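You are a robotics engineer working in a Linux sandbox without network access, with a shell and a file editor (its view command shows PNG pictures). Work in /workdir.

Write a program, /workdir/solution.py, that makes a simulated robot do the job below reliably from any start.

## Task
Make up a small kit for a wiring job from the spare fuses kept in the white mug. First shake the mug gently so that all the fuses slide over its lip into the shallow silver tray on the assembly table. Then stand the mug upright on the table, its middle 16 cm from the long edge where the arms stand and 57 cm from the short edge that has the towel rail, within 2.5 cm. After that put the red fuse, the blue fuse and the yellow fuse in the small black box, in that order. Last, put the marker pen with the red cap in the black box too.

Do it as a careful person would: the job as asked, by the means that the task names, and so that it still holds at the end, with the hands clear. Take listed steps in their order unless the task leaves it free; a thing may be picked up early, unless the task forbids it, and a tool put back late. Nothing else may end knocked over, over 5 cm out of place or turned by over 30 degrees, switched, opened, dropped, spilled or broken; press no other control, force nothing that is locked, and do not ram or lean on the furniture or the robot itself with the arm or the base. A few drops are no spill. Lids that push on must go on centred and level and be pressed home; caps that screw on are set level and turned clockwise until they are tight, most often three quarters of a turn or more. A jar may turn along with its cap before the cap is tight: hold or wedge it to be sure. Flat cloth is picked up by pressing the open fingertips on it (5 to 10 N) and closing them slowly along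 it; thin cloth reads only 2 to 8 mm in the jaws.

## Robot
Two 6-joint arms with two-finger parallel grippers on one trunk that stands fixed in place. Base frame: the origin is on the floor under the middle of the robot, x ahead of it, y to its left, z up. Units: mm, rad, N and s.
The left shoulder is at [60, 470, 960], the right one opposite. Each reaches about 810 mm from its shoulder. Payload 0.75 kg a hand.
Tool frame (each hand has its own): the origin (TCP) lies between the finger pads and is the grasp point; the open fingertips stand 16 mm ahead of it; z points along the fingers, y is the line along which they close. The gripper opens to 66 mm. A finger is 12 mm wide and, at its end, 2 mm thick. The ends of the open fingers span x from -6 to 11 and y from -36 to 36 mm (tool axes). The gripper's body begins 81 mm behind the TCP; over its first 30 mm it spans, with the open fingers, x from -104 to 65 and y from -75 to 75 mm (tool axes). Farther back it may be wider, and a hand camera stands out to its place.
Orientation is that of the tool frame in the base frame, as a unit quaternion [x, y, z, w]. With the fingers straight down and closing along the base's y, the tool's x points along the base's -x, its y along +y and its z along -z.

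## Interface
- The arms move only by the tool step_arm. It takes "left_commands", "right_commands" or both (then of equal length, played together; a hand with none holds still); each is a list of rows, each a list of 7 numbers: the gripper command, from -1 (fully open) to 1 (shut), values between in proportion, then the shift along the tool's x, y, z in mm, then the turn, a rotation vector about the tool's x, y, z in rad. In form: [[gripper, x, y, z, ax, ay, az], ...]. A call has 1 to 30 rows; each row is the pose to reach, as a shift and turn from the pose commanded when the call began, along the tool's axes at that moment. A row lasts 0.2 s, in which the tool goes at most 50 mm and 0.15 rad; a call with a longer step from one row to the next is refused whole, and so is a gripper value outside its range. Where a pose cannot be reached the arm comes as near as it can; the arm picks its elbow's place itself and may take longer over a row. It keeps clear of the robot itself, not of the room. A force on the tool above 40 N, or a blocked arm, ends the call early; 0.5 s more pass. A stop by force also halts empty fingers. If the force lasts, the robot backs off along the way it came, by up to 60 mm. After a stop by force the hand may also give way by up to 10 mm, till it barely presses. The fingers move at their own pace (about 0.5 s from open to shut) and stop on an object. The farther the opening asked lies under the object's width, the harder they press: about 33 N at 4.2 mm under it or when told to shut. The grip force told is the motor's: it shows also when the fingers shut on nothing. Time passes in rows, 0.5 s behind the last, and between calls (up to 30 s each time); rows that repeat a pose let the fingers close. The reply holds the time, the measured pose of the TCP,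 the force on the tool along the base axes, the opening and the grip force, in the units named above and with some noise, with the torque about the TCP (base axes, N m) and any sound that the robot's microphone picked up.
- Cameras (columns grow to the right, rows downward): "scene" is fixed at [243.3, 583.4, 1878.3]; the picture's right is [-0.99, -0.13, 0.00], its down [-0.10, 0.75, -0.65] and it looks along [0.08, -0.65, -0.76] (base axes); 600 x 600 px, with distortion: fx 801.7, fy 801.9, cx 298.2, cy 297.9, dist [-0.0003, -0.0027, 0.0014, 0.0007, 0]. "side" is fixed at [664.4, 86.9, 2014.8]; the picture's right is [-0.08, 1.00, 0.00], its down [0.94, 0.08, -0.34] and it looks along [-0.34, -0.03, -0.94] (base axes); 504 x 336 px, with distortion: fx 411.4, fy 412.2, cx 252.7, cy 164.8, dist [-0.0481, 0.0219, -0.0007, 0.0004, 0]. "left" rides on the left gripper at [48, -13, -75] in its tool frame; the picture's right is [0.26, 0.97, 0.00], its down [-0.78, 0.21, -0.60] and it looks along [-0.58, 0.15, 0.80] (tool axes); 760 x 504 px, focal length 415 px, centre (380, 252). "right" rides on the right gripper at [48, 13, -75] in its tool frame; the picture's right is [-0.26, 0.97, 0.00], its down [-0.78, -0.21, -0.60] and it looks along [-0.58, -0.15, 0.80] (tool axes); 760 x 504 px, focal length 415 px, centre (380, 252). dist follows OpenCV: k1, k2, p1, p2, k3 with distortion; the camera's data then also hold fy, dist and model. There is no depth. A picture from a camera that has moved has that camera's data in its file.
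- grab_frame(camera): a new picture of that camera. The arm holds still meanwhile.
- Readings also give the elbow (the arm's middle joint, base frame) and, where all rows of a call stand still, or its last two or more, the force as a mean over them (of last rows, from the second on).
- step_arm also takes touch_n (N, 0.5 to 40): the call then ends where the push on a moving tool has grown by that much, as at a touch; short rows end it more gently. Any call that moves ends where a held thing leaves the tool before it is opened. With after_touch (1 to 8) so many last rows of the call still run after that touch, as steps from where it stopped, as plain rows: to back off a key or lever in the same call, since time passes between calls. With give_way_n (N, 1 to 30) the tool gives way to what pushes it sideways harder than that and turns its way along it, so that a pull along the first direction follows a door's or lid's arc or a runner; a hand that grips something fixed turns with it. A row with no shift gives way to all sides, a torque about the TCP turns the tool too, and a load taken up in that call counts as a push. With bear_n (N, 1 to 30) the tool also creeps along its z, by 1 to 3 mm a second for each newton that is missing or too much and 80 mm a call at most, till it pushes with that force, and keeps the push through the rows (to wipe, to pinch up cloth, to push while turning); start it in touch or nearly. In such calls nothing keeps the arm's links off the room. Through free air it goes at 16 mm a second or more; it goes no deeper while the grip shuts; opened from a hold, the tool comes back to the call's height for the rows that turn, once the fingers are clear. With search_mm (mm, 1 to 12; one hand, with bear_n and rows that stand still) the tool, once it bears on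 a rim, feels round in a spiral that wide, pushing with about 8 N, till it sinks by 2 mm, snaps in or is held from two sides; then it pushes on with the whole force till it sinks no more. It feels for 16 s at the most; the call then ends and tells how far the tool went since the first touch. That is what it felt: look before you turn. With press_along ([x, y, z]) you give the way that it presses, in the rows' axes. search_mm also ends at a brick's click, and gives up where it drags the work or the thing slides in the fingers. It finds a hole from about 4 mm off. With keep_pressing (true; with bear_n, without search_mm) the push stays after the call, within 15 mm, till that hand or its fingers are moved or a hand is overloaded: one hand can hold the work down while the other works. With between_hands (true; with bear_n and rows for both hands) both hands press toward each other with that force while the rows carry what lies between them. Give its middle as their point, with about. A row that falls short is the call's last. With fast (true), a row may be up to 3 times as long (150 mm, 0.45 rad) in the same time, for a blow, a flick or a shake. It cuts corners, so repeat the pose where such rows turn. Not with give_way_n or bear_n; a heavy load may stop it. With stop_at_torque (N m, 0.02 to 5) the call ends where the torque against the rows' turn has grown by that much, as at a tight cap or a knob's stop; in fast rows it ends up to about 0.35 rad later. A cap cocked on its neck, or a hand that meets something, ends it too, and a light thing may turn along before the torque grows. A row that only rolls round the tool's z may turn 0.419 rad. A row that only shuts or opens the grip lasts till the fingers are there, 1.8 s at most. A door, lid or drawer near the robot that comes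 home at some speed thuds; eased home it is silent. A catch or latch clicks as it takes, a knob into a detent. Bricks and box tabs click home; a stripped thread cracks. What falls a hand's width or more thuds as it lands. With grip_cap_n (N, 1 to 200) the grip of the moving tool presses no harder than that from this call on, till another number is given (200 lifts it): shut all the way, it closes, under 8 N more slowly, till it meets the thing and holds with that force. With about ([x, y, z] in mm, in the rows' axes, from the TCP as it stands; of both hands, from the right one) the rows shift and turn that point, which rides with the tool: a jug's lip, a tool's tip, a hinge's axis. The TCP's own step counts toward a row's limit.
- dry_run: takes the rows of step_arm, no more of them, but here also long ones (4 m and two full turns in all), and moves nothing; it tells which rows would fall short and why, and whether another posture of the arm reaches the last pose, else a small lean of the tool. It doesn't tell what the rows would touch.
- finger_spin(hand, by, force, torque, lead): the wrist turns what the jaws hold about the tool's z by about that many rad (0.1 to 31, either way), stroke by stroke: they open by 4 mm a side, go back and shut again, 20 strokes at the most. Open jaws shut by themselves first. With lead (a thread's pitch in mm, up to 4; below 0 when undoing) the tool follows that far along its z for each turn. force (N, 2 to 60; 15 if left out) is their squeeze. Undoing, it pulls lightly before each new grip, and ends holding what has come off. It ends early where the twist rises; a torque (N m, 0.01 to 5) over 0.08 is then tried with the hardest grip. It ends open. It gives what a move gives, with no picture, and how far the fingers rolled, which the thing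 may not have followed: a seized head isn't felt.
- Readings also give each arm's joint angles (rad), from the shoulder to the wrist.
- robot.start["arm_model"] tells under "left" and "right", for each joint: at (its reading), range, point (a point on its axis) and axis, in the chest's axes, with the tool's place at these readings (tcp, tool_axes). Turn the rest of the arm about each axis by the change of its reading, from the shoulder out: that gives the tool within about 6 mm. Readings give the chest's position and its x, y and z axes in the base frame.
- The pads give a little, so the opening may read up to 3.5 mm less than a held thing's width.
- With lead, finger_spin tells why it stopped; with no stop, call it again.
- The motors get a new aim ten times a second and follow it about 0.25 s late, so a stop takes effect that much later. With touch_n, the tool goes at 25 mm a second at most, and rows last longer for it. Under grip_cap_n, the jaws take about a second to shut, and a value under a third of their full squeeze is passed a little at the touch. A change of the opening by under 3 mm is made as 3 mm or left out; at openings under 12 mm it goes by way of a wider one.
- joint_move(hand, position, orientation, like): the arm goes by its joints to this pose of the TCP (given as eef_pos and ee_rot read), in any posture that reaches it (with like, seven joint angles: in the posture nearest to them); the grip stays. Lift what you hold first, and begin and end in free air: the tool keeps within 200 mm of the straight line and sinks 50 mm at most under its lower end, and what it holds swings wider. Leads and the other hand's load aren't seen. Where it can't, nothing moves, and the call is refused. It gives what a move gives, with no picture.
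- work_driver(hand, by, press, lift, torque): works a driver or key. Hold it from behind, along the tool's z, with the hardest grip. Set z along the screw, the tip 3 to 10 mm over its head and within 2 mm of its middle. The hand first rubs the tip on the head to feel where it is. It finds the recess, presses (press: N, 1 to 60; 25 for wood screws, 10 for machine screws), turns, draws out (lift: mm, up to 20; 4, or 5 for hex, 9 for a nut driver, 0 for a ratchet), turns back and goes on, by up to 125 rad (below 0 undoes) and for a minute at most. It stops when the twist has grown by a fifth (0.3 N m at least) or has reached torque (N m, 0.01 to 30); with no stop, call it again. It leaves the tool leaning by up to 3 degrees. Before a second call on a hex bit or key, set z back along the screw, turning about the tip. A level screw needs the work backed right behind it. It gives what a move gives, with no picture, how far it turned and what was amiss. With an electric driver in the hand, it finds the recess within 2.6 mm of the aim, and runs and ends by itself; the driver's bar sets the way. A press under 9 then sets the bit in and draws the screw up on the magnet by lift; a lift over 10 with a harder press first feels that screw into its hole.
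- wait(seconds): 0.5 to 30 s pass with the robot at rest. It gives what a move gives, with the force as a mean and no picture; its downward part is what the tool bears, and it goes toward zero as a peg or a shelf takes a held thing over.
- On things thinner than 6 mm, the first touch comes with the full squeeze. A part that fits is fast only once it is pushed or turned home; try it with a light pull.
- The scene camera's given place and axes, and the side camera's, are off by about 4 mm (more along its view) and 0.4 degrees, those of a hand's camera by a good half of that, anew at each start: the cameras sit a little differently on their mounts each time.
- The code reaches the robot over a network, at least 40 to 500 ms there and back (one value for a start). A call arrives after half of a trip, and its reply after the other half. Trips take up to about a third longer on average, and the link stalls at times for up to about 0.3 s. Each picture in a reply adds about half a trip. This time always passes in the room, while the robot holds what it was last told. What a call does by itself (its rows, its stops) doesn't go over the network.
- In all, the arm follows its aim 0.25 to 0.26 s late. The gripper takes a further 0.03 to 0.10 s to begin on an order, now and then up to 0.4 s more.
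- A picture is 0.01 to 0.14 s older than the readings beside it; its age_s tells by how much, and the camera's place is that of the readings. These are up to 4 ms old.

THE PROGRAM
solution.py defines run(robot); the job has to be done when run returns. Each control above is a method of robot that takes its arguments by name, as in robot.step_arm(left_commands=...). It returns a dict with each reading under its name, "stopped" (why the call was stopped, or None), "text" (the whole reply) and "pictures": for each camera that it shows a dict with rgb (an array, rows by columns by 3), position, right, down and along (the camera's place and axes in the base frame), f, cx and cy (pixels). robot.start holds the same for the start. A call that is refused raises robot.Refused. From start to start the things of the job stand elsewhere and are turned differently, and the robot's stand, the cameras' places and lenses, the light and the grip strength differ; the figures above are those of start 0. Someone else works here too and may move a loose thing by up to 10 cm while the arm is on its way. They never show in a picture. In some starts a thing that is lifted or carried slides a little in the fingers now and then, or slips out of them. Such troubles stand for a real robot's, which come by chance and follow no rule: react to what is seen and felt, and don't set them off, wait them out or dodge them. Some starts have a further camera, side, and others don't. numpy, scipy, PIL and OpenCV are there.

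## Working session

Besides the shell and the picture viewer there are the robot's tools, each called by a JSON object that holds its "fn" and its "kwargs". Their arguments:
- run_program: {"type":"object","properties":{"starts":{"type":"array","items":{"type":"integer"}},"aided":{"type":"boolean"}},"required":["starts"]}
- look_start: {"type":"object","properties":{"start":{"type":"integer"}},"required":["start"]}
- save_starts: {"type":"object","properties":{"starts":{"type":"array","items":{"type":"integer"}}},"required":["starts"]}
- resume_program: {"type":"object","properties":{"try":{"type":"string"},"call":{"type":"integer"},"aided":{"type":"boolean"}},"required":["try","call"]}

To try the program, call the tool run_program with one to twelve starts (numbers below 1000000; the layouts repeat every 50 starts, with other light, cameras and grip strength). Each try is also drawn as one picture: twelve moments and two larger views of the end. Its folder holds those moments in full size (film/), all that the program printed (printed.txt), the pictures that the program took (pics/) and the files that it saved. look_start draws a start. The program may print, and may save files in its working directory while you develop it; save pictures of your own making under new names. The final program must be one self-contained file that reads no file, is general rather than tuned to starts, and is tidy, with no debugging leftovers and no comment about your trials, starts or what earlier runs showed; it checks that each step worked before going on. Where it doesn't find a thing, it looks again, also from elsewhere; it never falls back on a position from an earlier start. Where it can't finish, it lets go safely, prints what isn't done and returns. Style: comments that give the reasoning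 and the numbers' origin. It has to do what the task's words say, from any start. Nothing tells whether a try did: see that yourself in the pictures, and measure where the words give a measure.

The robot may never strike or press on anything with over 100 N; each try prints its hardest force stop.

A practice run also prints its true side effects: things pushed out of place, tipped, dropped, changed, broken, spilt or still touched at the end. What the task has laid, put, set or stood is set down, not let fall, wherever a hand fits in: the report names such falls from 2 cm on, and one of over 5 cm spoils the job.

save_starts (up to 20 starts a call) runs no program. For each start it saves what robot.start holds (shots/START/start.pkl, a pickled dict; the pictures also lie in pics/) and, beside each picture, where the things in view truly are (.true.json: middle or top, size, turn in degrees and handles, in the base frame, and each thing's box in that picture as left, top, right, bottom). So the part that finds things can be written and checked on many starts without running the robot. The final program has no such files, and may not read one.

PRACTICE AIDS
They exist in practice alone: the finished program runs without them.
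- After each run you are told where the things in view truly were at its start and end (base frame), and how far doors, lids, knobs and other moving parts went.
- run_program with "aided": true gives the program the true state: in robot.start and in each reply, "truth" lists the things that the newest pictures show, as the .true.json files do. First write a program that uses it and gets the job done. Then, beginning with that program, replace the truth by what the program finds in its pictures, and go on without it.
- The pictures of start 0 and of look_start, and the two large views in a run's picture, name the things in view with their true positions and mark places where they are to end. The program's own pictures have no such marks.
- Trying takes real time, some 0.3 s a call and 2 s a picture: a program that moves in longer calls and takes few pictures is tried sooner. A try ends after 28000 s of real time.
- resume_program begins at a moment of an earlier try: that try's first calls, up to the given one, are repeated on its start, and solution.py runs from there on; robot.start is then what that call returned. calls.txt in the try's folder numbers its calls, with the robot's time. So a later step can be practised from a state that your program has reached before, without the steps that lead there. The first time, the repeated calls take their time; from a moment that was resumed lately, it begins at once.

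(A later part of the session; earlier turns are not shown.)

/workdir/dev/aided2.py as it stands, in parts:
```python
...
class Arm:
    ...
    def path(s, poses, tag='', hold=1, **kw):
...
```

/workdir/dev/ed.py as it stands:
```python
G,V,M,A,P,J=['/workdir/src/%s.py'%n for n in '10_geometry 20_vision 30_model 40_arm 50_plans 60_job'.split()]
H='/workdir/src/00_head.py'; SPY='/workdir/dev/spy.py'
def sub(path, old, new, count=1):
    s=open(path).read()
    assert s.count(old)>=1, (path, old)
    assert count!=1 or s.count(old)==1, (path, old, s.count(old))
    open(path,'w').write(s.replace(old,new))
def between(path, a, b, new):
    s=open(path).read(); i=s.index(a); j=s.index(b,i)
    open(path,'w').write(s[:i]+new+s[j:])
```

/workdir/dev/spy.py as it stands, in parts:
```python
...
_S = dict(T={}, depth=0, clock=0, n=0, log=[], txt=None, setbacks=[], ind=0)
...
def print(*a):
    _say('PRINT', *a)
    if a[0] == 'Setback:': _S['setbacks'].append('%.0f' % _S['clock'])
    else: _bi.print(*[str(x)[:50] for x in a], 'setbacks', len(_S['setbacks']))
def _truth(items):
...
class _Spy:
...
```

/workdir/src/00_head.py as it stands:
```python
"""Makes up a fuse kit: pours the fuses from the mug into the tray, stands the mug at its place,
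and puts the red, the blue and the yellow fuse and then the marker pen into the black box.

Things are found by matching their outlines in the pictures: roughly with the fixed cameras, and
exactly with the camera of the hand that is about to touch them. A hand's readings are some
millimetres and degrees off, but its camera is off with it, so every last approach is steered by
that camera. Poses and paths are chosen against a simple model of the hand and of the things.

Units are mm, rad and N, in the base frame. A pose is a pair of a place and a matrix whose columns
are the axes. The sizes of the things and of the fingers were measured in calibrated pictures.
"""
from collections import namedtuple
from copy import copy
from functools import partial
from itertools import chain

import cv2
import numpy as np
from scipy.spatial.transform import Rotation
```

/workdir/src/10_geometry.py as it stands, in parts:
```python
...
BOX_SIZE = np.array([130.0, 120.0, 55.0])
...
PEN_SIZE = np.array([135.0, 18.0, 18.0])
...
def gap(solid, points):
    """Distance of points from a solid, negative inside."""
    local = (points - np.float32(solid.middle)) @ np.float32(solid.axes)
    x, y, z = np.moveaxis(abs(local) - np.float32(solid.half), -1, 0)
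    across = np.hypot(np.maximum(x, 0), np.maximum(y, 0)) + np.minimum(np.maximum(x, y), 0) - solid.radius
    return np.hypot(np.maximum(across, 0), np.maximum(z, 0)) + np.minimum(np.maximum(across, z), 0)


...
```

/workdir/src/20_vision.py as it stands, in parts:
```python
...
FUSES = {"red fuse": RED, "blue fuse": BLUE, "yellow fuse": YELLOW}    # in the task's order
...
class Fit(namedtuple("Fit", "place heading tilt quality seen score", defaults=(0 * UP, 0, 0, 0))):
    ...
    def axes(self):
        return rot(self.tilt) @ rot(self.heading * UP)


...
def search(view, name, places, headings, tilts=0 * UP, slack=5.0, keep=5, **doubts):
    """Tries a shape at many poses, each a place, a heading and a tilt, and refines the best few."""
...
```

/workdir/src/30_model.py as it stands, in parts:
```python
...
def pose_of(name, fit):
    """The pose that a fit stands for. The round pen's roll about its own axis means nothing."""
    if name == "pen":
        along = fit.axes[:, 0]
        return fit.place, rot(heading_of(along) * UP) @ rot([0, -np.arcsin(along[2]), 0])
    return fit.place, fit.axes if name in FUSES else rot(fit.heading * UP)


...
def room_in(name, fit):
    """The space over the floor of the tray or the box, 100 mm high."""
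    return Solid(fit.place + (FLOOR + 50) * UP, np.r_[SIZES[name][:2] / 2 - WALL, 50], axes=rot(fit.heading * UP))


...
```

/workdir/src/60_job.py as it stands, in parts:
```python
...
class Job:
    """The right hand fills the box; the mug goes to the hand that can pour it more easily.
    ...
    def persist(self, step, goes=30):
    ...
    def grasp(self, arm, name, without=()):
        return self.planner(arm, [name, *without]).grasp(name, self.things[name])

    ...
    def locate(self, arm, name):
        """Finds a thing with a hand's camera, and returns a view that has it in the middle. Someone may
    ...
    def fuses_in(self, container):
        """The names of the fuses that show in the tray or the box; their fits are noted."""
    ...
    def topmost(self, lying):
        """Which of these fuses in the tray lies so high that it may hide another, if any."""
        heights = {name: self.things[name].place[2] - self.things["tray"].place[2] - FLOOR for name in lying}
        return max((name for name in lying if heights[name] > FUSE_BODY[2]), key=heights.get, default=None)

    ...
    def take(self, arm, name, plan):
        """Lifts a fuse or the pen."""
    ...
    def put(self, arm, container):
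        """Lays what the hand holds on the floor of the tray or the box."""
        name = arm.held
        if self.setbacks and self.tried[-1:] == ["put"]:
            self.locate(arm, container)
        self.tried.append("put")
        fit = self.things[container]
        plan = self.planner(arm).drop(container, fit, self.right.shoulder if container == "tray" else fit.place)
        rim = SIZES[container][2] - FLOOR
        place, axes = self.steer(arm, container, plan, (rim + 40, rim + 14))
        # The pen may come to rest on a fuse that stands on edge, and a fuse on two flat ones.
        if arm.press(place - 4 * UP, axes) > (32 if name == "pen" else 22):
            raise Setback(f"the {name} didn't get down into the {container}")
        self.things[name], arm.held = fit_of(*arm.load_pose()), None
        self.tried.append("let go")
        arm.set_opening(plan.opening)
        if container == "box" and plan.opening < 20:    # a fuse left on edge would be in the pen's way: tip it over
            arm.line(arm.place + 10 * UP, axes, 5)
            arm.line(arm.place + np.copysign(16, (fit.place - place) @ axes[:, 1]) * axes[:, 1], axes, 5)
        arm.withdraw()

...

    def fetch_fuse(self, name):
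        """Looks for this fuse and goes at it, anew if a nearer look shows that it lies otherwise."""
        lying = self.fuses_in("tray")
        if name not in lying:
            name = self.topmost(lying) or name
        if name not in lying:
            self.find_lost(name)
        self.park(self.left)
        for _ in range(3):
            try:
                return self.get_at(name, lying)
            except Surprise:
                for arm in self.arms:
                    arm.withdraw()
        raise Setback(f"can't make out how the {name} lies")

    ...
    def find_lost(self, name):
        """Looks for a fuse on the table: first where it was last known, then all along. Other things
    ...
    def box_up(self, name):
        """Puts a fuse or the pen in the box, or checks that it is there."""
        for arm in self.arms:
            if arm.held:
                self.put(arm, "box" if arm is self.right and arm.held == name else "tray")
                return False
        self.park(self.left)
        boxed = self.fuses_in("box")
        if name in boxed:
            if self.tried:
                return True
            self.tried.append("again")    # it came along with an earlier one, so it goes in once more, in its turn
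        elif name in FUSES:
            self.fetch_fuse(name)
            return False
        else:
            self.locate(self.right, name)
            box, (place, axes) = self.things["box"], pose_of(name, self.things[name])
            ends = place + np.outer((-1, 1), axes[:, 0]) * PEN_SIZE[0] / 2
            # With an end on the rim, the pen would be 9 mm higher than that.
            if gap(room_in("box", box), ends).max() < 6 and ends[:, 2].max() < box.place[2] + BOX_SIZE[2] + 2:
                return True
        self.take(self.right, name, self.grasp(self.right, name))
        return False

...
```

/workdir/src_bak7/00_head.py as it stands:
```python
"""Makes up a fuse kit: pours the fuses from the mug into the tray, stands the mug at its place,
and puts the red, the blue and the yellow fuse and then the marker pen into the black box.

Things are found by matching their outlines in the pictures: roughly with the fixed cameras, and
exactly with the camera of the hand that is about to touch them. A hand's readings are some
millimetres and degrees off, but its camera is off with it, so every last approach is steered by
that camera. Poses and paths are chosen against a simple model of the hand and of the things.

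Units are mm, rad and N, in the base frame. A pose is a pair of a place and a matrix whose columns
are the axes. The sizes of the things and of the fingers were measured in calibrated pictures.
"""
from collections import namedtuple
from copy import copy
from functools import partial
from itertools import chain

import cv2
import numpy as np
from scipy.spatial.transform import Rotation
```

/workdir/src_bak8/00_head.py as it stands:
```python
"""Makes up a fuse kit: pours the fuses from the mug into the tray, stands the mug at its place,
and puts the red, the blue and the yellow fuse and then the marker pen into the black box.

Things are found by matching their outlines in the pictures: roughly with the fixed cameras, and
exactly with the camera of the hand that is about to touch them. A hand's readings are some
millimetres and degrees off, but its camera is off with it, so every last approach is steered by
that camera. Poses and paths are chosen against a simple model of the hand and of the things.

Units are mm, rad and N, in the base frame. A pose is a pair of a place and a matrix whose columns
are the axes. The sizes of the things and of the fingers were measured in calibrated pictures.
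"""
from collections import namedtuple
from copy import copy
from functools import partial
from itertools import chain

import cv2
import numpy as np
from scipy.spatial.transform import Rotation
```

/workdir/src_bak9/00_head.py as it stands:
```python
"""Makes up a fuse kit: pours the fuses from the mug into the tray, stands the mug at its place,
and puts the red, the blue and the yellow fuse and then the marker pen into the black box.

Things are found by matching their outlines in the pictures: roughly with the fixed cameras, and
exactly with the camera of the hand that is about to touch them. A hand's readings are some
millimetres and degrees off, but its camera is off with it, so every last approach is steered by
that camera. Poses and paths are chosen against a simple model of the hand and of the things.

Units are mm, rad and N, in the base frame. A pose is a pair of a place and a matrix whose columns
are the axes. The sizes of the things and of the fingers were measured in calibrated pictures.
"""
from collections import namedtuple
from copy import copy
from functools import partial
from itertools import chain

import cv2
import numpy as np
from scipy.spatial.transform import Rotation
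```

View /workdir/v/a.png

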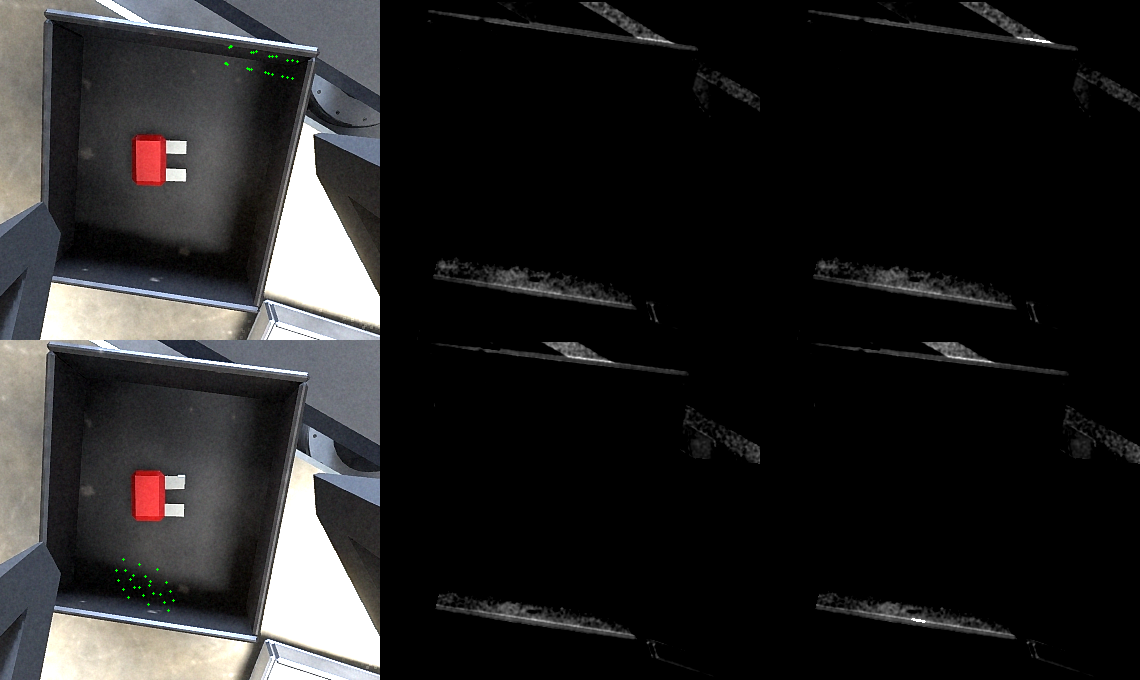

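```bash
cd /workdir && python - <<'E'
import sys; sys.path.insert(0,'/workdir/dev')
from ed import *
sub(J,'''        self.tried.append("let go")''','''        self.tried.append(f"let go in the {container}")''')
sub(J,'''    def fetch_fuse(self, name):
        """Looks for this fuse and goes at it, anew if a nearer look shows that it lies otherwise."""
        lying = self.fuses_in("tray")
        if name not in lying:
            name = self.topmost(lying) or name
        if name not in lying:
            self.find_lost(name)
''','''    def fetch_fuse(self, name, seen_in_box=False):
        """Looks for this fuse and goes at it, anew if a nearer look shows that it lies otherwise."""
        lying = self.fuses_in("tray")
        if name not in lying:
            name = self.topmost(lying) or name
        if name not in lying and seen_in_box:    # it came along with an earlier one, so it goes in anew, in its turn
            self.tried.append("anew")
        elif name not in lying:
            self.find_lost(name)
''')
sub(J,'''        boxed = self.fuses_in("box")
        if name in boxed:
            if self.tried:
                return True
            self.tried.append("again")    # it came along with an earlier one, so it goes in once more, in its turn
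        elif name in FUSES:
            self.fetch_fuse(name)
            return False
        else:
            self.locate(self.right, name)
            box, (place, axes) = self.things["box"], pose_of(name, self.things[name])
            ends = place + np.outer((-1, 1), axes[:, 0]) * PEN_SIZE[0] / 2
            # With an end on the rim, the pen would be 9 mm higher than that.
            if gap(room_in("box", box), ends).max() < 6 and ends[:, 2].max() < box.place[2] + BOX_SIZE[2] + 2:
                return True
        self.take(self.right, name, self.grasp(self.right, name))
''','''        seen = name in self.fuses_in("box")
        if name in FUSES:
            # A glint on the rim may pass for a fuse, so one look counts only if the hand has put it there.
            if seen and ("let go in the box" in self.tried or self.tried.count("anew") > 2):
                return True
            self.fetch_fuse(name, seen)
            return False
        self.locate(self.right, name)
        box, (place, axes) = self.things["box"], pose_of(name, self.things[name])
        ends = place + np.outer((-1, 1), axes[:, 0]) * PEN_SIZE[0] / 2
        # With an end on the rim, the pen would be 9 mm higher than that.
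        if gap(room_in("box", box), ends).max() < 6 and ends[:, 2].max() < box.place[2] + BOX_SIZE[2] + 2:
            return True
        self.take(self.right, name, self.grasp(self.right, name))
''')
E
cat dev/spy.py; cat > dev/x5.py <<'E'
def run(robot):
    _truth(robot.start['truth']); job = Job(_Spy(robot))
    try:
        job.persist(job.get_bearings); job.persist(job.pour, 3)
    finally: _pk.dump(_S['log'], open('fits.pkl', 'wb'))
E
```

```text
# ======================= DEV ONLY =======================
import pickle as _pk, time as _tm, builtins as _bi, traceback as _tb
np.set_printoptions(precision=1, suppress=True, linewidth=250)
_S = dict(T={}, depth=0, clock=0, n=0, log=[], txt=None, setbacks=[], ind=0)
def _say(*a):
    if _S['txt'] is None: _S['txt'] = open('log.txt', 'w')
    _bi.print('%6.1f' % _S['clock'], ' ' * _S['ind'], *a, file=_S['txt'], flush=True)
def print(*a):
    _say('PRINT', *a)
    if a[0] == 'Setback:': _S['setbacks'].append('%.0f' % _S['clock'])
    else: _bi.print(*[str(x)[:50] for x in a], 'setbacks', len(_S['setbacks']))
def _truth(items):
    T = _S['T']; fs = []
    for o in items:
        n = o['name'] if o['name'] != 'parts tray' else ('tray' if o['size'][2] < 40 else 'box')
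        n = 'pen' if n == 'marker pen' else n
        if n == 'fuse': fs.append(o); continue
        if n in ('tray', 'box', 'pen', 'mug') and n in T and n not in [a.held for a in _S['job'].arms] and n not in _S.get('was', ()):
            if np.abs(np.subtract(T[n]['centre'], o['centre'])).max() > 3: _say('MOVED', n, T[n]['centre'], T[n]['yaw'], '->', o['centre'], o['yaw'], o['tilt'])
        T[n] = o
    T['fuses'] = fs; _S['was'] = [a.held for a in _S['job'].arms] if 'job' in _S else []
def _true_fit(n, near=None):
    T = _S['T']
    if n == 'corner' and 'assembly table' in T:
        top = T['assembly table']['top']; return Fit(np.array([top[0] - 412, top[1] + 923, 920.]), 0.), 0
    if n in FUSES:
        if not T.get('fuses'): return None
        c = near.place + 6 * near.axes[:, 1]; o = min(T['fuses'], key=lambda o: length(o['centre'] - c))
        return Fit(np.array(o['centre']) - 6 * near.axes[:, 1], np.radians(o['yaw'])), o['tilt']
    if n not in T: return None
    o = T[n]; a = np.radians(o['yaw']); c = np.array(o['centre'], float)
    if n == 'mug': c -= 19 * flat(a)
    return Fit(np.array([c[0], c[1], c[2] if n == 'pen' else c[2] - o['size'][2] / 2]), a), o['tilt']
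class _Spy:
    def __init__(s, r): s.r = r; s.start = r.start; s.Refused = r.Refused; s.calls = 0
    def step_arm(s, **k):
        r = s.r.step_arm(**k); _S['clock'] = r['clock']; s.calls += 1
        h = 'left' if 'left_commands' in k else 'right'
        extra = [l for l in r['text'].split('\n') if not l.startswith(('left', 'right', 'chest', 'clock', 'stopped', 'truth'))]
        _say('.%d' % s.calls, h[0], len(k[h + '_commands']), np.array(r[h + '_eef_pos']), 'F', np.round(r[h + '_contact_force']), 'w', r[h + '_width'], r[h + '_grasp_force'], 'J', np.round(np.array(r[h + '_joint angles'])[[1, 3, 5]] * 100).astype(int), (r['stopped'] or '')[:60], extra or '')
        return r
    def grab_frame(s, camera):
        r = s.r.grab_frame(camera=camera); s.calls += 1
        if 'truth' in r: _truth(r['truth'])
        _say('.%d' % s.calls, 'PIC', camera)
        return r
def _draw(view, name, fit, path):
    im = np.ascontiguousarray(view.rgb[..., ::-1]).copy()
    cs, _ = cv2.findContours(view.open, cv2.RETR_LIST, cv2.CHAIN_APPROX_SIMPLE); cv2.drawContours(im, cs, -1, (255, 0, 255), 1)
    R = fit.axes; o = fit.place if name in LOOSE else view.pivot + rot(fit.tilt) @ (fit.place - view.pivot)
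    for m in SHAPES[name]:
        P = o + R @ m[:3]; t = R @ m[3:6]; c = P - view.eye
        if (R @ m[6:9]) @ c > 0 or m[10]: continue
        s = np.cross(t, c); d = length(s); s /= d; r = m[9]
        P = P + np.cross(t, s) * r * r / d + s * r * np.sqrt(max(0, 1 - r * r / d / d))
        if (P - view.eye) @ view.axes[2] < 5: continue
        a, b = (np.clip(view.pixels(np.array([P - 1.2 * t, P + 1.2 * t])) - 0.5, -3000, 3000) * 16).astype(int)
        cv2.line(im, tuple(a), tuple(b), (0, 255, 0), 1, cv2.LINE_AA, 4)
    cv2.putText(im, path + ' %s q%.2f' % (name, fit.quality), (4, 20), 0, 0.7, (0, 255, 255), 2)
    cv2.imwrite(path + '.jpg', im)
def _wrap_fit(f):
    def g(view, name, *a, **k):
        _S['depth'] += 1; t = _tm.process_time()
        try: fit = f(view, name, *a, **k)
        finally: _S['depth'] -= 1
        if _S['depth'] == 0:
            if fit is None: _say('   ', f.__name__, name, None); return fit
            _S['n'] += 1; tf = _true_fit(name, fit)
            per = np.pi / 2 if name in FUSES else 2 * np.pi if name == 'mug' else np.pi
            err = 'ERR %s yaw %.1f ttilt %d' % (fit.place - tf[0].place, np.degrees(wrap(fit.heading - tf[0].heading, per)), tf[1]) if tf else ''
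            _say('   #%d' % _S['n'], f.__name__, name, fit.place, 'h %.0f' % np.degrees(fit.heading), 'tilt', np.degrees(fit.tilt[:2]), 'q %.2f seen %.2f' % (fit.quality, fit.seen), err, '%.1fs' % (_tm.process_time() - t))
            _draw(view, name, fit, 'f%03d' % _S['n'])
            _S['log'].append(dict(n=_S['n'], f=f.__name__, name=name, png=cv2.imencode('.png', view.rgb)[1] if view is not _S.get('lastview') else None, open=np.packbits(view.open), eye=view.eye, axes=view.axes, focal=view.focal, middle=view.middle,
                                  pivot=view.pivot, on_hand=view.on_hand, fit=tuple(fit), args=[tuple(x) if isinstance(x, tuple) else x for x in a if not callable(x) and not (isinstance(x, np.ndarray) and x.size > 500)], kw={n: tuple(x) if isinstance(x, tuple) else x for n, x in k.items()}, T=dict(_S['T']),
                                  things={n: tuple(x) for n, x in _S['job'].things.items()}))
            _S['lastview'] = view
        return fit
    return g
refine, search, find_fuse = map(_wrap_fit, (refine, search, find_fuse))
def _short(x):
    if isinstance(x, Arm): return x.side
    if isinstance(x, Plan): return 'Plan(%.1f at %s h %.0f p %.0f open %.0f)' % (x.cost, x.place, np.degrees(heading_of(x.axes[:, 1])) - 90, np.degrees(np.arcsin(np.clip(-x.axes[2, 2], -1, 1))), x.opening)
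    if isinstance(x, (View, Fit)): return '_'
    if isinstance(x, (tuple, list)): return ' '.join(map(_short, x))
    if isinstance(x, np.ndarray) and x.ndim > 1: return '[]'
    if isinstance(x, (float, np.floating)): return '%.1f' % x
    return str(x)
def _wrap(cls, n, enter=True):
    f = getattr(cls, n)
    def g(s, *a, **k):
        if enter: _say(n, _short(a))
        _S['ind'] += 1
        try: r = f(s, *a, **k)
        finally: _S['ind'] -= 1
        if r is not None and n not in ('locate', 'view_from'): _say(n, '=', _short(r), ('| off %s' % (s.place - a[0])) if n == 'press' else '')
        if n == 'settle': _say('settled', s.place - a[0], '%.1f' % np.degrees(length(rotvec(s.axes.T @ a[1]))), np.round(s.trail * 1000).astype(int).tolist())
        if n == 'take_mug' or n == 'check_grip' or (n == 'swing_mug'):
            arm = r if n == 'take_mug' else a[0]
            if arm.held: p, R = arm.load_pose(); _say('   LOAD', arm.held, p + (R @ [19, 0, 47.5] if arm.held == 'mug' else 0), 'tilt %.1f' % np.degrees(np.arccos(R[2, 2])), 'true(last pic)', {k: _S['T'].get(arm.held, {}).get(k) for k in ('centre', 'tilt', 'yaw')})
        if n == 'fuses_in': _say('   TRUE fuses', [(o['centre'], o['yaw'], o['tilt']) for o in _S['T'].get('fuses', [])])
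        return r
    setattr(cls, n, g)
for _n in 'recover steer survey locate fuses_in check_grip get_bearings mug_shift take_mug swing_mug set_mug_down pour stand_mug take put draw_out fetch_fuse get_at find_lost slide_tray pull_tray put_tray_back box_up clear_away'.split(): _wrap(Job, _n)
for _n in 'grasp wall drop fingertip handle pour viewpoint'.split(): _wrap(Planner, _n, False)
for _n in 'press'.split(): _wrap(Arm, _n, False)
_wrap(Arm, 'fold'); _wrap(Job, 'mug_cost', False)
_stays = Job.tray_stays
def _stays2(s, arm, first):
    views = []; look = s.fixed_view
    s.fixed_view = lambda c: (views.append(look(c)), views[-1])[1]
    try: r = _stays(s, arm, first)
    finally: del s.fixed_view
    first = copy(first); first.open = views[0].open; fit = s.things['tray']
    m = [v.quality(SHAPES['tray'], *pose_of('tray', fit), 1.5) for v in (first, views[0])]
    _S['n'] += 1; _draw(views[0], 'tray', fit, 'f%03d' % _S['n'])
    _say('   #%d' % _S['n'], 'tray_stays', r, 'seen %.2f drop %.2f' % (m[0][1], m[0][0] - m[1][0]), 'true mug', _S['T']['mug']['centre'], _S['T']['mug']['tilt'], 'read', arm.load_pose()[0] + arm.load_pose()[1] @ [19, 0, 47.5], 'fuses', [o['centre'] for o in _S['T']['fuses']])
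    return r
Job.tray_stays = _stays2
_init = Job.__init__
def _init2(s, robot): _init(s, robot); _S['job'] = s
Job.__init__ = _init2
_run = run
def run(robot):
    if 'truth' in robot.start: _truth(robot.start['truth'])
    t = _tm.process_time()
    try: _run(_Spy(robot))
    except Exception: _say(_tb.format_exc()); _bi.print(_tb.format_exc()[-400:])
    finally:
        _pk.dump(_S['log'], open('fits.pkl', 'wb'))
        m, c = _true_fit('mug'), _true_fit('corner')
        if m and c: print('RESULT mug axis', (m[0].place - c[0].place - [160, -570, 0])[:2], 'cpu %.0f' % (_tm.process_time() - t))
```

```bash
cd /workdir && cat src/*.py dev/spy.py dev/x5.py > solution.py
```

```text
(no output)
```

{"fn": "run_program", "kwargs": {"starts": [1000], "aided": true}}

```text
start 1000: the program ran to its end; ended at 140 s after 61 calls; force stops 0; side effects: none; picture: runs/040_start1000/film.png
truly, at the start (base frame, mm): mug middle [462.0, 80.0, 967.0], turned 180.0 degrees; parts tray middle [520.0, -98.0, 935.0], turned -94.0 degrees; assembly table top [732.0, -273.0, 920.0], turned -90.0 degrees; fuse middle [482.0, 68.0, 931.0], turned -90.0 degrees; parts tray middle [389.0, -360.0, 947.0], turned -6.0 degrees; fuse middle [482.0, 92.0, 936.0], turned -90.0 degrees; fuse middle [482.0, 95.0, 943.0], turned -98.0 degrees; marker pen middle [365.0, -116.0, 929.0], turned 88.0 degrees; radiator cap middle [620.0, 385.0, 935.0], turned -10.0 degrees; cap tester pump handle middle [706.0, 470.0, 1063.0], turned to -0.0 degrees (shut 0.0, open 35.0); fuel injector middle [625.0, -220.0, 995.0], turned -90.0 degrees
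truly, at the end (base frame, mm): mug middle [466.0, 92.0, 967.0], turned 147.0 degrees; parts tray middle [520.0, -98.0, 935.0], turned -94.0 degrees; assembly table top [732.0, -273.0, 920.0], turned -90.0 degrees; fuse middle [506.0, -42.0, 928.0], turned -80.0 degrees; parts tray middle [389.0, -360.0, 947.0], turned -6.0 degrees; fuse middle [509.0, -113.0, 928.0], turned -74.0 degrees; fuse middle [517.0, -98.0, 936.0], turned -166.0 degrees; marker pen middle [365.0, -116.0, 929.0], turned 88.0 degrees; fuel injector middle [625.0, -220.0, 995.0], turned -90.0 degrees; spanner middle [625.0, -30.0, 923.0], turned -86.0 degrees; tappet middle [715.0, -150.0, 947.0], turned -90.0 degrees; tappet middle [711.0, -195.0, 947.0], turned -90.0 degrees; tappet middle [707.0, -240.0, 947.0], turned -90.0 degrees; fitted oil filter middle [750.0, -60.0, 1028.0], turned -90.0 degrees; piston middle [720.0, -330.0, 972.0], turned -70.0 degrees; test port plug middle [750.0, 25.0, 973.0], turned -90.0 degrees
truly, parts that move: cap tester pump handle turns from 0 (shut) to 35 (open) degrees: -0 at the start, -0 to -0 on the way, -0 at the end; cap tester bleed button slides from 0 (shut) to 6 (open) mm: -0 at the start, -0 to -0 on the way, -0 at the end; ring filer crank turns from 0 (shut) to 360 (open) degrees: 0 at the start, 0 to 0 on the way, 0 at the end
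```

```bash
cd /workdir && sed -n '/mug_shift/,$p' runs/040_start1000/log.txt | cut -c1-190 | head -120
```

```text
  18.3   mug_shift 
  18.3    survey mug tray
  22.6     .10 l 9 [ 301.6  471.3 1161.4] F [  1.   0. -10.] w 66.0 0.0 J [-33 157 191]  
  22.6     .11 PIC scene
  22.6        #7 search mug [479.5  86.7 920. ] h 183 tilt [0. 0.] q 0.72 seen 0.89 ERR [-1.5  6.7  0.5] yaw 3.5 ttilt 0 1.6s
  22.6        #8 search tray [520.9 -94.3 920. ] h 86 tilt [0. 0.] q 0.83 seen 0.77 ERR [0.9 3.7 0. ] yaw 0.5 ttilt 0 0.9s
  22.6   mug_shift = [ 0.1 -0.   0. ] 
  22.6   .12 PIC scene
  22.6   take_mug [ 0.1 -0.   0. ]
  22.6     handle = Plan(0.0 at [407.7  91.7 976. ] h -93 p 30 open 30) 
  22.6     pour = [] 12.8 
  22.6    mug_cost = 12.8 
  22.6     handle = Plan(0.0 at [407.5  88.3 976. ] h 87 p 30 open 30) 
  22.6     pour = [] 11.4 
  22.6    mug_cost = 11.4 
  22.6    locate right mug
  22.6     viewpoint = Plan(0.5 at [ 394.9    1.3 1042.5] h 53 p 66 open 66) 
  32.0     .13 r 17 [ 389.3    3.5 1049.4] F [-12. -20.  -8.] w 66.0 0.1 J [ 50  95 126]  
  32.0     .14 PIC right
  32.0        #9 search mug [482.6  79.1 918.9] h 181 tilt [-2.2 -0.1] q 0.79 seen 0.90 ERR [ 1.6 -0.9 -0.6] yaw 0.9 ttilt 0 0.9s
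  32.0    handle = Plan(0.0 at [410.6  76.2 974.9] h -269 p 30 open 30) 
  32.0    steer right mug Plan(0.0 at [410.6  76.2 974.9] h -269 p 30 open 30) 80 40
  37.0     .15 r 10 [ 411.1   -4.3 1020.4] F [16. 13.  0.] w 66.0 0.0 J [ 41 146  85]  
  38.9     .16 r 4 [ 411.4   -5.  1020.6] F [15. 14. -0.] w 30.1 0.0 J [ 41 147  85]  
  40.8     .17 r 5 [ 411.9    6.7 1015.8] F [-13. -14.  -1.] w 30.1 0.0 J [ 44 144  83]  
  40.8     .18 PIC right
  40.8        #10 refine mug [470.6  89.2 917.7] h 180 tilt [-2.7 -1.9] q 0.83 seen 0.52 ERR [-10.4   9.2  -1.8] yaw 0.2 ttilt 0 0.9s
  45.0     .19 r 8 [398.6  51.6 994.1] F [-12. -15.  -0.] w 30.1 0.0 J [ 52 137  72]  
  45.0     .20 PIC right
  45.0        #11 refine mug [472.3  88.6 917.5] h 182 tilt [-2.7 -2. ] q 0.88 seen 0.31 ERR [-8.7  8.6 -2. ] yaw 1.7 ttilt 0 0.9s
  45.0    steer = [400.4  84.6 973.5] [] 
  48.6     .21 r 4 [399.8  58.2 989.5] F [-14. -14.  -1.] w 30.1 0.1 J [ 56 132  75]  
  50.1     .22 r 3 [402.   62.9 986.7] F [-16. -14.  -2.] w 30.1 0.0 J [ 58 130  76]  
  51.6     .23 r 3 [402.1  66.4 983.4] F [ -8. -11.   1.] w 30.1 0.1 J [ 59 129  75]  
  53.1     .24 r 3 [400.9  73.2 977.7] F [-13. -16.   1.] w 30.1 0.1 J [ 61 127  74]  
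  54.6     .25 r 3 [400.1  79.1 977.9] F [-14. -16.  -1.] w 29.8 0.1 J [ 63 125  74]  
  56.1     .26 r 3 [399.8  85.3 973.8] F [-15. -17.   0.] w 29.8 0.2 J [ 65 122  73]  
  56.1    press = -0.4 | off [-0.6  0.7  0.3]
  58.0    .27 r 4 [400.4  86.1 975.9] F [-10. -12.   1.] w 11.5 30.0 J [ 65 122  73]  
  62.1    .28 r 16 [ 400.4   84.4 1020.3] F [ -1.  -2. -14.] w 10.2 29.8 J [ 62 111  82]  
  62.1    .29 PIC right
  62.1    check_grip right _
  62.1        #12 refine mug [472.1  89.  961.6] h -178 tilt [-4.6  6.5] q 0.86 seen 0.19 ERR [-2.9  4.7  2.1] yaw 3.7 ttilt 10 0.9s
  62.1       LOAD mug [ 451.5   87.3 1002.9] tilt 8.0 true(last pic) {'centre': [456.0, 85.0, 1007.0], 'tilt': 10, 'yaw': 178.0}
  62.1    swing_mug right [518.6  87.8   0.    0.    0. ] 12
  65.4     .30 r 3 [ 401.5   84.  1035. ] F [20. 20. -3.] w 10.2 29.8 J [ 56 120  73]  
  65.4       LOAD mug [ 454.2   88.1 1023.6] tilt 0.5 true(last pic) {'centre': [456.0, 85.0, 1007.0], 'tilt': 10, 'yaw': 178.0}
  65.4   take_mug = right 
  65.4      LOAD mug [ 454.2   88.1 1023.6] tilt 0.5 true(last pic) {'centre': [456.0, 85.0, 1007.0], 'tilt': 10, 'yaw': 178.0}
  65.4   pour = [] 7.2 
  65.4   swing_mug right [503.4 -50.5  -1.   -0.3   1.5] 12
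  71.0    .31 r 22 [ 490.     4.2 1077.1] F [18. 16. -3.] w 9.9 30.4 J [ 38 139  33]  
  71.0      LOAD mug [ 474.1    0.4 1025.6] tilt 83.4 true(last pic) {'centre': [456.0, 85.0, 1007.0], 'tilt': 10, 'yaw': 178.0}
  71.0   .32 PIC scene
  71.0      #13 tray_stays True seen 0.49 drop -0.01 true mug [479.0, -2.0, 1029.0] 87 read [ 474.1    0.4 1025.6] fuses [[447.0, 18.0, 999.0], [477.0, -6.0, 985.0]]
  71.0   swing_mug right [501.6 -78.5  -1.   -0.3   1.7] 4
  76.0    .33 r 16 [ 504.2  -50.  1068.5] F [18. 11. -4.] w 9.9 29.8 J [ 32 158  46]  
  76.0      LOAD mug [ 481.1  -43.5 1020.1] tilt 97.4 true(last pic) {'centre': [479.0, -2.0, 1029.0], 'tilt': 87, 'yaw': 43.0}
  76.0   .34 PIC scene
  76.0      #14 tray_stays True seen 0.41 drop 0.01 true mug [487.0, -48.0, 1022.0] 100 read [ 481.1  -43.5 1020.1] fuses [[469.0, -29.0, 989.0], [491.0, -111.0, 941.0], [479.0, -44.0, 979.0
  76.0   swing_mug right [503.4 -50.5  -1.   -0.3   1.9] 4
  79.9    .35 r 11 [ 506.5  -27.7 1079.6] F [-10.  -6.  -1.] w 9.9 30.0 J [ 38 152  50]  
  79.9      LOAD mug [ 480.4  -14.7 1034.1] tilt 106.1 true(last pic) {'centre': [487.0, -48.0, 1022.0], 'tilt': 100, 'yaw': 7.0}
  79.9   .36 PIC scene
  79.9      #15 tray_stays True seen 0.40 drop -0.01 true mug [487.0, -20.0, 1036.0] 109 read [ 480.4  -14.7 1034.1] fuses [[468.0, 4.0, 1007.0], [508.0, -107.0, 928.0], [477.0, -9.0, 994.0]
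  79.9   swing_mug right [501.6 -78.5  -1.   -0.3   2. ] 4
  86.3    .37 r 23 [ 521.1  -74.1 1068.3] F [18. 12. -6.] w 9.9 30.1 J [ 37 163  67]  
  86.3      LOAD mug [ 491.3  -56.3 1026.8] tilt 114.0 true(last pic) {'centre': [487.0, -20.0, 1036.0], 'tilt': 109, 'yaw': -10.0}
  86.3   .38 PIC scene
  86.3      #16 tray_stays True seen 0.40 drop 0.01 true mug [499.0, -62.0, 1028.0] 116 read [ 491.3  -56.3 1026.8] fuses [[506.0, -42.0, 928.0], [509.0, -113.0, 928.0], [517.0, -98.0, 936.0
  86.3   swing_mug right [503.4 -50.5  -1.   -0.3   2.1] 4
  91.1    .39 r 15 [ 527.1  -59.5 1074.1] F [-17.  -9.  -2.] w 9.9 30.0 J [ 42 158  71]  
  91.1      LOAD mug [ 494.9  -36.8 1037.1] tilt 121.9 true(last pic) {'centre': [499.0, -62.0, 1028.0], 'tilt': 116, 'yaw': -20.0}
  91.1   .40 PIC scene
  91.1      #17 tray_stays True seen 0.33 drop -0.03 true mug [503.0, -42.0, 1039.0] 125 read [ 494.9  -36.8 1037.1] fuses [[506.0, -42.0, 928.0], [509.0, -113.0, 928.0], [517.0, -98.0, 936.
  91.1   swing_mug right [501.6 -78.5  -1.   -0.3   2.3] 4
  96.6    .41 r 19 [ 536.3 -101.6 1062.2] F [18.  9. -6.] w 9.9 30.3 J [ 43 167  88]  
  96.6      LOAD mug [ 501.   -75.1 1031. ] tilt 130.2 true(last pic) {'centre': [503.0, -42.0, 1039.0], 'tilt': 125, 'yaw': -28.0}
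  96.6  pour = False 
  96.6  pour 
  96.6   set_mug_down right
  96.6    swing_mug right [503.4 -50.5  -1.   -0.3   1.5] 12
 100.3     .42 r 14 [ 489.6    1.7 1083.4] F [-14. -14.  -5.] w 9.9 29.9 J [ 37 140  33]  
 100.3       LOAD mug [ 473.3   -1.2 1031.9] tilt 84.4 true(last pic) {'centre': [503.0, -42.0, 1039.0], 'tilt': 125, 'yaw': -28.0}
 100.3    swing_mug right [518.6  87.8   0.    0.    0. ] 12
 105.6     .43 r 22 [ 400.    84.  1032.1] F [-16. -17.  -5.] w 9.9 30.0 J [ 56 120  71]  
 105.6       LOAD mug [ 452.6   87.  1020.1] tilt 1.2 true(last pic) {'centre': [503.0, -42.0, 1039.0], 'tilt': 125, 'yaw': -28.0}
 105.6    .44 PIC right
 105.6    check_grip right _
 105.6        #18 refine mug [472.7  86.2 973.2] h -180 tilt [5.2 1.8] q 0.88 seen 0.19 ERR [-4.3  1.2 -3.3] yaw -0.1 ttilt 4 0.6s
 105.6       LOAD mug [ 453.4   87.4 1019.3] tilt 5.5 true(last pic) {'centre': [458.0, 85.0, 1024.0], 'tilt': 4, 'yaw': 180.0}
 109.0    .45 r 5 [ 401.    84.5 1006.7] F [-17. -20.  -6.] w 9.9 30.2 J [ 60 113  75]  
 110.7     .46 r 4 [ 400.1   84.2 1001. ] F [4. 3. 4.] w 9.9 30.2 J [ 60 115  74]  
 112.2     .47 r 3 [399.3  83.6 995.3] F [4. 3. 4.] w 9.9 30.3 J [ 61 117  73]  
 113.7     .48 r 3 [399.9  84.3 987.3] F [3. 2. 4.] w 9.9 30.2 J [ 62 118  71]  
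 115.2     .49 r 3 [399.1  84.2 982. ] F [2. 0. 3.] w 9.9 30.0 J [ 62 119  70]  
 116.7     .50 r 3 [399.4  85.2 977.4] F [2. 3. 5.] w 9.9 30.0 J [ 62 120  69]  
 118.3     .51 r 4 [399.4  85.8 975.8] F [ 8.  8. 10.] w 9.9 29.9 J [ 62 121  67]  
 119.6     .52 r 2 [399.5  85.9 975.6] F [6. 7. 9.] w 9.9 30.4 J [ 62 122  67]  
 120.9     .53 r 2 [399.3  86.4 974.9] F [ 6.  7. 10.] w 9.9 30.0 J [ 62 122  67]  
 123.2     .54 r 7 [400.3  87.2 975.5] F [ -9. -10.  -0.] w 9.9 29.9 J [ 63 121  67]  
 124.7     .55 r 3 [400.4  87.5 975. ] F [4. 4. 3.] w 9.9 29.8 J [ 63 121  66]  
 124.7    press = 6.5 | off [0.6 3.5 6.6]
 126.8    .56 r 6 [400.   87.6 975.3] F [6. 6. 3.] w 10.5 4.0 J [ 63 121  66]  
 129.6    .57 r 4 [399.9  87.6 975.2] F [-0. -1. -1.] w 34.4 0.1 J [ 63 121  66]  
 133.2    .58 r 14 [ 396.7   20.9 1026.9] F [14. 16. -0.] w 34.4 0.1 J [ 40 140  77]  
 133.2   fuses_in tray
 133.2    locate right tray
 133.2     viewpoint = Plan(3.5 at [ 441.5 -130.  1067.9] h 25 p 78 open 66) 
 136.8     .59 r 13 [ 442.7 -129.1 1068.1] F [-14. -11.  -9.] w 34.4 0.1 J [ 41  98 153]  
 139.5     .60 r 4 [ 442.9 -129.1 1068.3] F [8. 6. 7.] w 66.0 0.1 J [ 41  98 153]  
 139.5     .61 PIC right
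 139.5        #19 search tray [520.4 -99.3 910.4] h 86 tilt [-1.7 -1.3] q 0.93 seen 0.71 ERR [ 0.4 -1.3 -9.6] yaw -0.0 ttilt 0 0.3s
 139.5       #20 find_fuse red fuse [497.6 -47.4 925.4] h 281 tilt [1.6 1.4] q 0.92 seen 0.84 ERR [-2.5 -4.3 -2.7] yaw 0.8 ttilt 180 1.6s
 139.5       #21 find_fuse blue fuse [ 515.6 -113.7  920.4] h 105 tilt [ 0.3 -1.9] q 0.82 seen 0.84 ERR [ 0.8 -2.2 -7.8] yaw -1.2 ttilt 0 1.6s
 139.5       #22 find_fuse yellow fuse [ 521.5 -105.5  924.9] h 15 tilt [1.9 1.4] q 0.92 seen 0.84 ERR [  3.   -1.7 -10.8] yaw 0.7 ttilt 0 1.6s
 139.5   fuses_in = red fuse blue fuse yellow fuse 
 139.5      TRUE fuses [([506.0, -42.0, 928.0], -80.0, 180), ([509.0, -113.0, 928.0], -74.0, 0), ([517.0, -98.0, 936.0], -166.0, 0)]
 139.5  pour = True 
```

```bash
cd /workdir && cat > dev/t_force.py <<'E'
import re,glob,numpy as np,os
rows=[]
for f in sorted(glob.glob('/workdir/runs/0[2-4]*_start*/log.txt')):
    run=f.split('/')[-2]; mode=None
    for l in open(f):
        if 'swing_mug' in l: mode='mug'
        elif re.search(r'press|fuses_in|locate|steer|survey|box_up',l): mode=None
        m=re.search(r'\.(\d+) ([lr]) (\d+) \[(.*?)\] F \[(.*?)\] w (\S+) (\S+) J \[(.*?)\](.*)',l)
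        if m:
            F=np.array(m[5].split(),float); J=np.array(m[8].split(),float)
            rows.append((run,mode,m[2],np.linalg.norm(F),J,'stopped' in m[9],m[1]))
import collections
for mode in ('mug',None):
    print(mode)
    for lo in range(40,130,10):
        s=[r for r in rows if r[1]==mode and lo<=r[4][1]<lo+10]
        if s: F=np.array([r[3] for r in s]); print(lo,len(s),'median %.0f p90 %.0f max %.0f'%(np.median(F),np.percentile(F,90),F.max()),'stops',sum(r[5] for r in s))
print([ (r[0],r[1],r[2],r[4].tolist(),r[6]) for r in rows if r[5]][-25:])
per=collections.defaultdict(list)
for r in rows:
    if r[1]=='mug': per[r[0]].append((r[4][1],r[2],r[3]))
print(sorted((min(v)[0],min(v)[1],round(max(x[2] for x in v)),k) for k,v in per.items())[:40])
E
python dev/t_force.py
cat > solution.py <<'E'
def run(robot):
    for k in ('left_eef_pos','left_ee_rot','left_joint angles','left_contact_force','left_width','stopped'): print(k, robot.start.get(k))
E
```

```text
mug
90 15 median 12 p90 28 max 30 stops 0
100 32 median 26 p90 30 max 32 stops 0
110 112 median 15 p90 27 max 34 stops 1
120 165 median 17 p90 26 max 31 stops 0
None
40 4 median 26 p90 31 max 32 stops 0
50 67 median 29 p90 35 max 39 stops 0
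60 209 median 29 p90 37 max 39 stops 0
70 366 median 24 p90 34 max 38 stops 0
80 1129 median 20 p90 31 max 38 stops 0
90 2462 median 17 p90 27 max 34 stops 1
100 3748 median 14 p90 25 max 31 stops 1
110 3429 median 11 p90 23 max 29 stops 1
120 2157 median 11 p90 22 max 27 stops 0
[('026_start24', None, 'r', [-7.0, 189.0, 138.0], '212'), ('026_start40', None, 'r', [-30.0, 230.0, 113.0], '652'), ('026_start40', None, 'r', [-30.0, 231.0, 111.0], '658'), ('026_start40', None, 'r', [-30.0, 231.0, 110.0], '664'), ('028_start36', None, 'r', [9.0, 186.0, 117.0], '165'), ('028_start42', None, 'r', [67.0, 92.0, 146.0], '160'), ('028_start49', None, 'r', [12.0, 175.0, 125.0], '229'), ('031_start117', None, 'r', [33.0, 117.0, 153.0], '110'), ('033_start143', 'mug', 'l', [47.0, 117.0, 84.0], '30'), ('034_start240', None, 'r', [54.0, 102.0, 111.0], '194')]
[(np.float64(93.0), 'l', 34, '031_start117'), (np.float64(95.0), 'l', 32, '031_start142'), (np.float64(95.0), 'l', 32, '037_start267'), (np.float64(97.0), 'r', 24, '028_start42'), (np.float64(98.0), 'r', 22, '030_start42'), (np.float64(99.0), 'l', 31, '027_start67'), (np.float64(100.0), 'l', 31, '032_start117'), (np.float64(100.0), 'r', 29, '026_start18'), (np.float64(101.0), 'l', 31, '034_start143'), (np.float64(103.0), 'l', 30, '037_start232'), (np.float64(106.0), 'l', 31, '032_start167'), (np.float64(108.0), 'l', 24, '033_start107'), (np.float64(108.0), 'l', 26, '032_start143'), (np.float64(108.0), 'l', 29, '034_start205'), (np.float64(108.0), 'r', 31, '034_start218'), (np.float64(109.0), 'r', 27, '026_start25'), (np.float64(109.0), 'r', 28, '027_start29'), (np.float64(110.0), 'l', 27, '027_start84'), (np.float64(110.0), 'r', 25, '035_start225'), (np.float64(111.0), 'l', 30, '028_start43'), (np.float64(111.0), 'r', 24, '035_start231'),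 (np.float64(112.0), 'l', 26, '032_start128'), (np.float64(113.0), 'r', 28, '040_start1000'), (np.float64(114.0), 'l', 28, '032_start141'), (np.float64(115.0), 'l', 25, '031_start134'), (np.float64(116.0), 'l', 23, '028_start41'), (np.float64(116.0), 'l', 28, '037_start241'), (np.float64(117.0), 'l', 12, '033_start143'), (np.float64(117.0), 'l', 22, '030_start53'), (np.float64(117.0), 'l', 25, '032_start138'), (np.float64(117.0), 'l', 26, '033_start234'), (np.float64(118.0), 'l', 24, '030_start57'), (np.float64(119.0), 'l', 23, '033_start103'), (np.float64(119.0), 'l', 25, '035_start219'), (np.float64(120.0), 'l', 26, '037_start284'), (np.float64(120.0), 'l', 28, '027_start32'), (np.float64(120.0), 'l', 28, '030_start55'), (np.float64(121.0), 'l', 21, '026_start23'), (np.float64(121.0), 'l', 24, '026_start84'), (np.float64(121.0), 'l', 27, '033_start184')]
```

{"fn": "resume_program", "kwargs": {"try": "039_start1000", "call": 33, "aided": true}}

```text
start 1000: the program ran to its end; ended at 76 s after 0 calls; force stops 0; side effects: mug tipped; mug is still touched; picture: runs/041_start1000/film.png
truly, at the start (base frame, mm): mug middle [462.0, 80.0, 967.0], turned 180.0 degrees; parts tray middle [520.0, -98.0, 935.0], turned -94.0 degrees; assembly table top [732.0, -273.0, 920.0], turned -90.0 degrees; fuse middle [482.0, 68.0, 931.0], turned -90.0 degrees; parts tray middle [389.0, -360.0, 947.0], turned -6.0 degrees; fuse middle [482.0, 92.0, 936.0], turned -90.0 degrees; fuse middle [482.0, 95.0, 943.0], turned -98.0 degrees; marker pen middle [365.0, -116.0, 929.0], turned 88.0 degrees; radiator cap middle [620.0, 385.0, 935.0], turned -10.0 degrees; cap tester pump handle middle [706.0, 470.0, 1063.0], turned to -0.0 degrees (shut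 0.0, open 35.0); fuel injector middle [625.0, -220.0, 995.0], turned -90.0 degrees
truly, at the end (base frame, mm): mug middle [480.0, -172.0, 1028.0], turned 63.0 degrees; parts tray middle [520.0, -98.0, 935.0], turned -94.0 degrees; assembly table top [732.0, -273.0, 920.0], turned -90.0 degrees; fuse middle [458.0, -207.0, 1002.0], turned -38.0 degrees; parts tray middle [389.0, -360.0, 947.0], turned -6.0 degrees; fuse middle [477.0, -164.0, 982.0], turned -44.0 degrees; marker pen middle [365.0, -116.0, 929.0], turned 88.0 degrees; fuel injector middle [625.0, -220.0, 995.0], turned -90.0 degrees; spanner middle [625.0, -30.0, 923.0], turned -86.0 degrees; tappet middle [711.0, -195.0, 947.0], turned -90.0 degrees; tappet middle [715.0, -150.0, 947.0], turned -90.0 degrees; tappet middle [707.0, -240.0, 947.0], turned -90.0 degrees; fitted oil filter middle [750.0, -60.0, 1028.0], turned -90.0 degrees; piston middle [720.0, -330.0, 972.0], turned -70.0 degrees; test port plug middle [750.0, 25.0, 973.0], turned -90.0 degrees; sponge middle [635.0, -450.0, 936.0]
truly, parts that move: cap tester pump handle turns from 0 (shut) to 35 (open) degrees: -0 at the start, -0 to -0 on the way, -0 at the end; cap tester bleed button slides from 0 (shut) to 6 (open) mm: -0 at the start, -0 to -0 on the way, -0 at the end; ring filer crank turns from 0 (shut) to 360 (open) degrees: 0 at the start, 0 to 0 on the way, 0 at the end
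left_eef_pos [483.8, -158.7, 1075.9]
left_ee_rot [0.124, -0.676, 0.717, -0.115]
left_joint angles [0.89, 0.883, 0.0, 0.819, 2.056, 0.386, -0.476]
left_contact_force [-14.2, 21.1, 0.9]
left_width 10.5
stopped None
```

{"fn": "resume_program", "kwargs": {"try": "039_start1000", "call": 35, "aided": true}}

```text
start 1000: the program ran to its end; ended at 80 s after 0 calls; force stops 1, the hardest at 40 N; side effects: mug tipped; mug is still touched; picture: runs/042_start1000/film.png
truly, at the start (base frame, mm): mug middle [462.0, 80.0, 967.0], turned 180.0 degrees; parts tray middle [520.0, -98.0, 935.0], turned -94.0 degrees; assembly table top [732.0, -273.0, 920.0], turned -90.0 degrees; fuse middle [482.0, 68.0, 931.0], turned -90.0 degrees; parts tray middle [389.0, -360.0, 947.0], turned -6.0 degrees; fuse middle [482.0, 92.0, 936.0], turned -90.0 degrees; fuse middle [482.0, 95.0, 943.0], turned -98.0 degrees; marker pen middle [365.0, -116.0, 929.0], turned 88.0 degrees; radiator cap middle [620.0, 385.0, 935.0], turned -10.0 degrees; cap tester pump handle middle [706.0, 470.0, 1063.0], turned to -0.0 degrees (shut 0.0, open 35.0); fuel injector middle [625.0, -220.0, 995.0], turned -90.0 degrees
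truly, at the end (base frame, mm): mug middle [480.0, -164.0, 1006.0], turned 49.0 degrees; parts tray middle [520.0, -98.0, 935.0], turned -94.0 degrees; assembly table top [732.0, -273.0, 920.0], turned -90.0 degrees; parts tray middle [389.0, -360.0, 947.0], turned -6.0 degrees; marker pen middle [365.0, -116.0, 929.0], turned 88.0 degrees; fuel injector middle [625.0, -220.0, 995.0], turned -90.0 degrees; spanner middle [625.0, -30.0, 923.0], turned -86.0 degrees; tappet middle [715.0, -150.0, 947.0], turned -90.0 degrees; tappet middle [711.0, -195.0, 947.0], turned -90.0 degrees; tappet middle [707.0, -240.0, 947.0], turned -90.0 degrees; fitted oil filter middle [750.0, -60.0, 1028.0], turned -90.0 degrees; piston middle [720.0, -330.0, 972.0], turned -70.0 degrees; test port plug middle [750.0, 25.0, 973.0], turned -90.0 degrees; sponge middle [635.0, -450.0, 936.0]; ring filer crank middle [812.0, 143.0, 995.0], turned to 0.0 degrees (shut 0.0, open 360.0)
truly, parts that move: cap tester pump handle turns from 0 (shut) to 35 (open) degrees: -0 at the start, -0 to -0 on the way, -0 at the end; ring filer crank turns from 0 (shut) to 360 (open) degrees: 0 at the start, 0 to 0 on the way, 0 at the end
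left_eef_pos [486.6, -150.0, 1054.3]
left_ee_rot [0.14, -0.679, 0.714, -0.096]
left_joint angles [0.874, 0.874, 0.0, 0.897, 2.138, 0.431, -0.529]
left_contact_force [-9.2, 12.8, -1.4]
left_width 10.5
stopped stopped in row 13 (left hand): the force on the tool passed its limit at 40 N (the readings are from after the stop); the commanded pose is now the measured one
```

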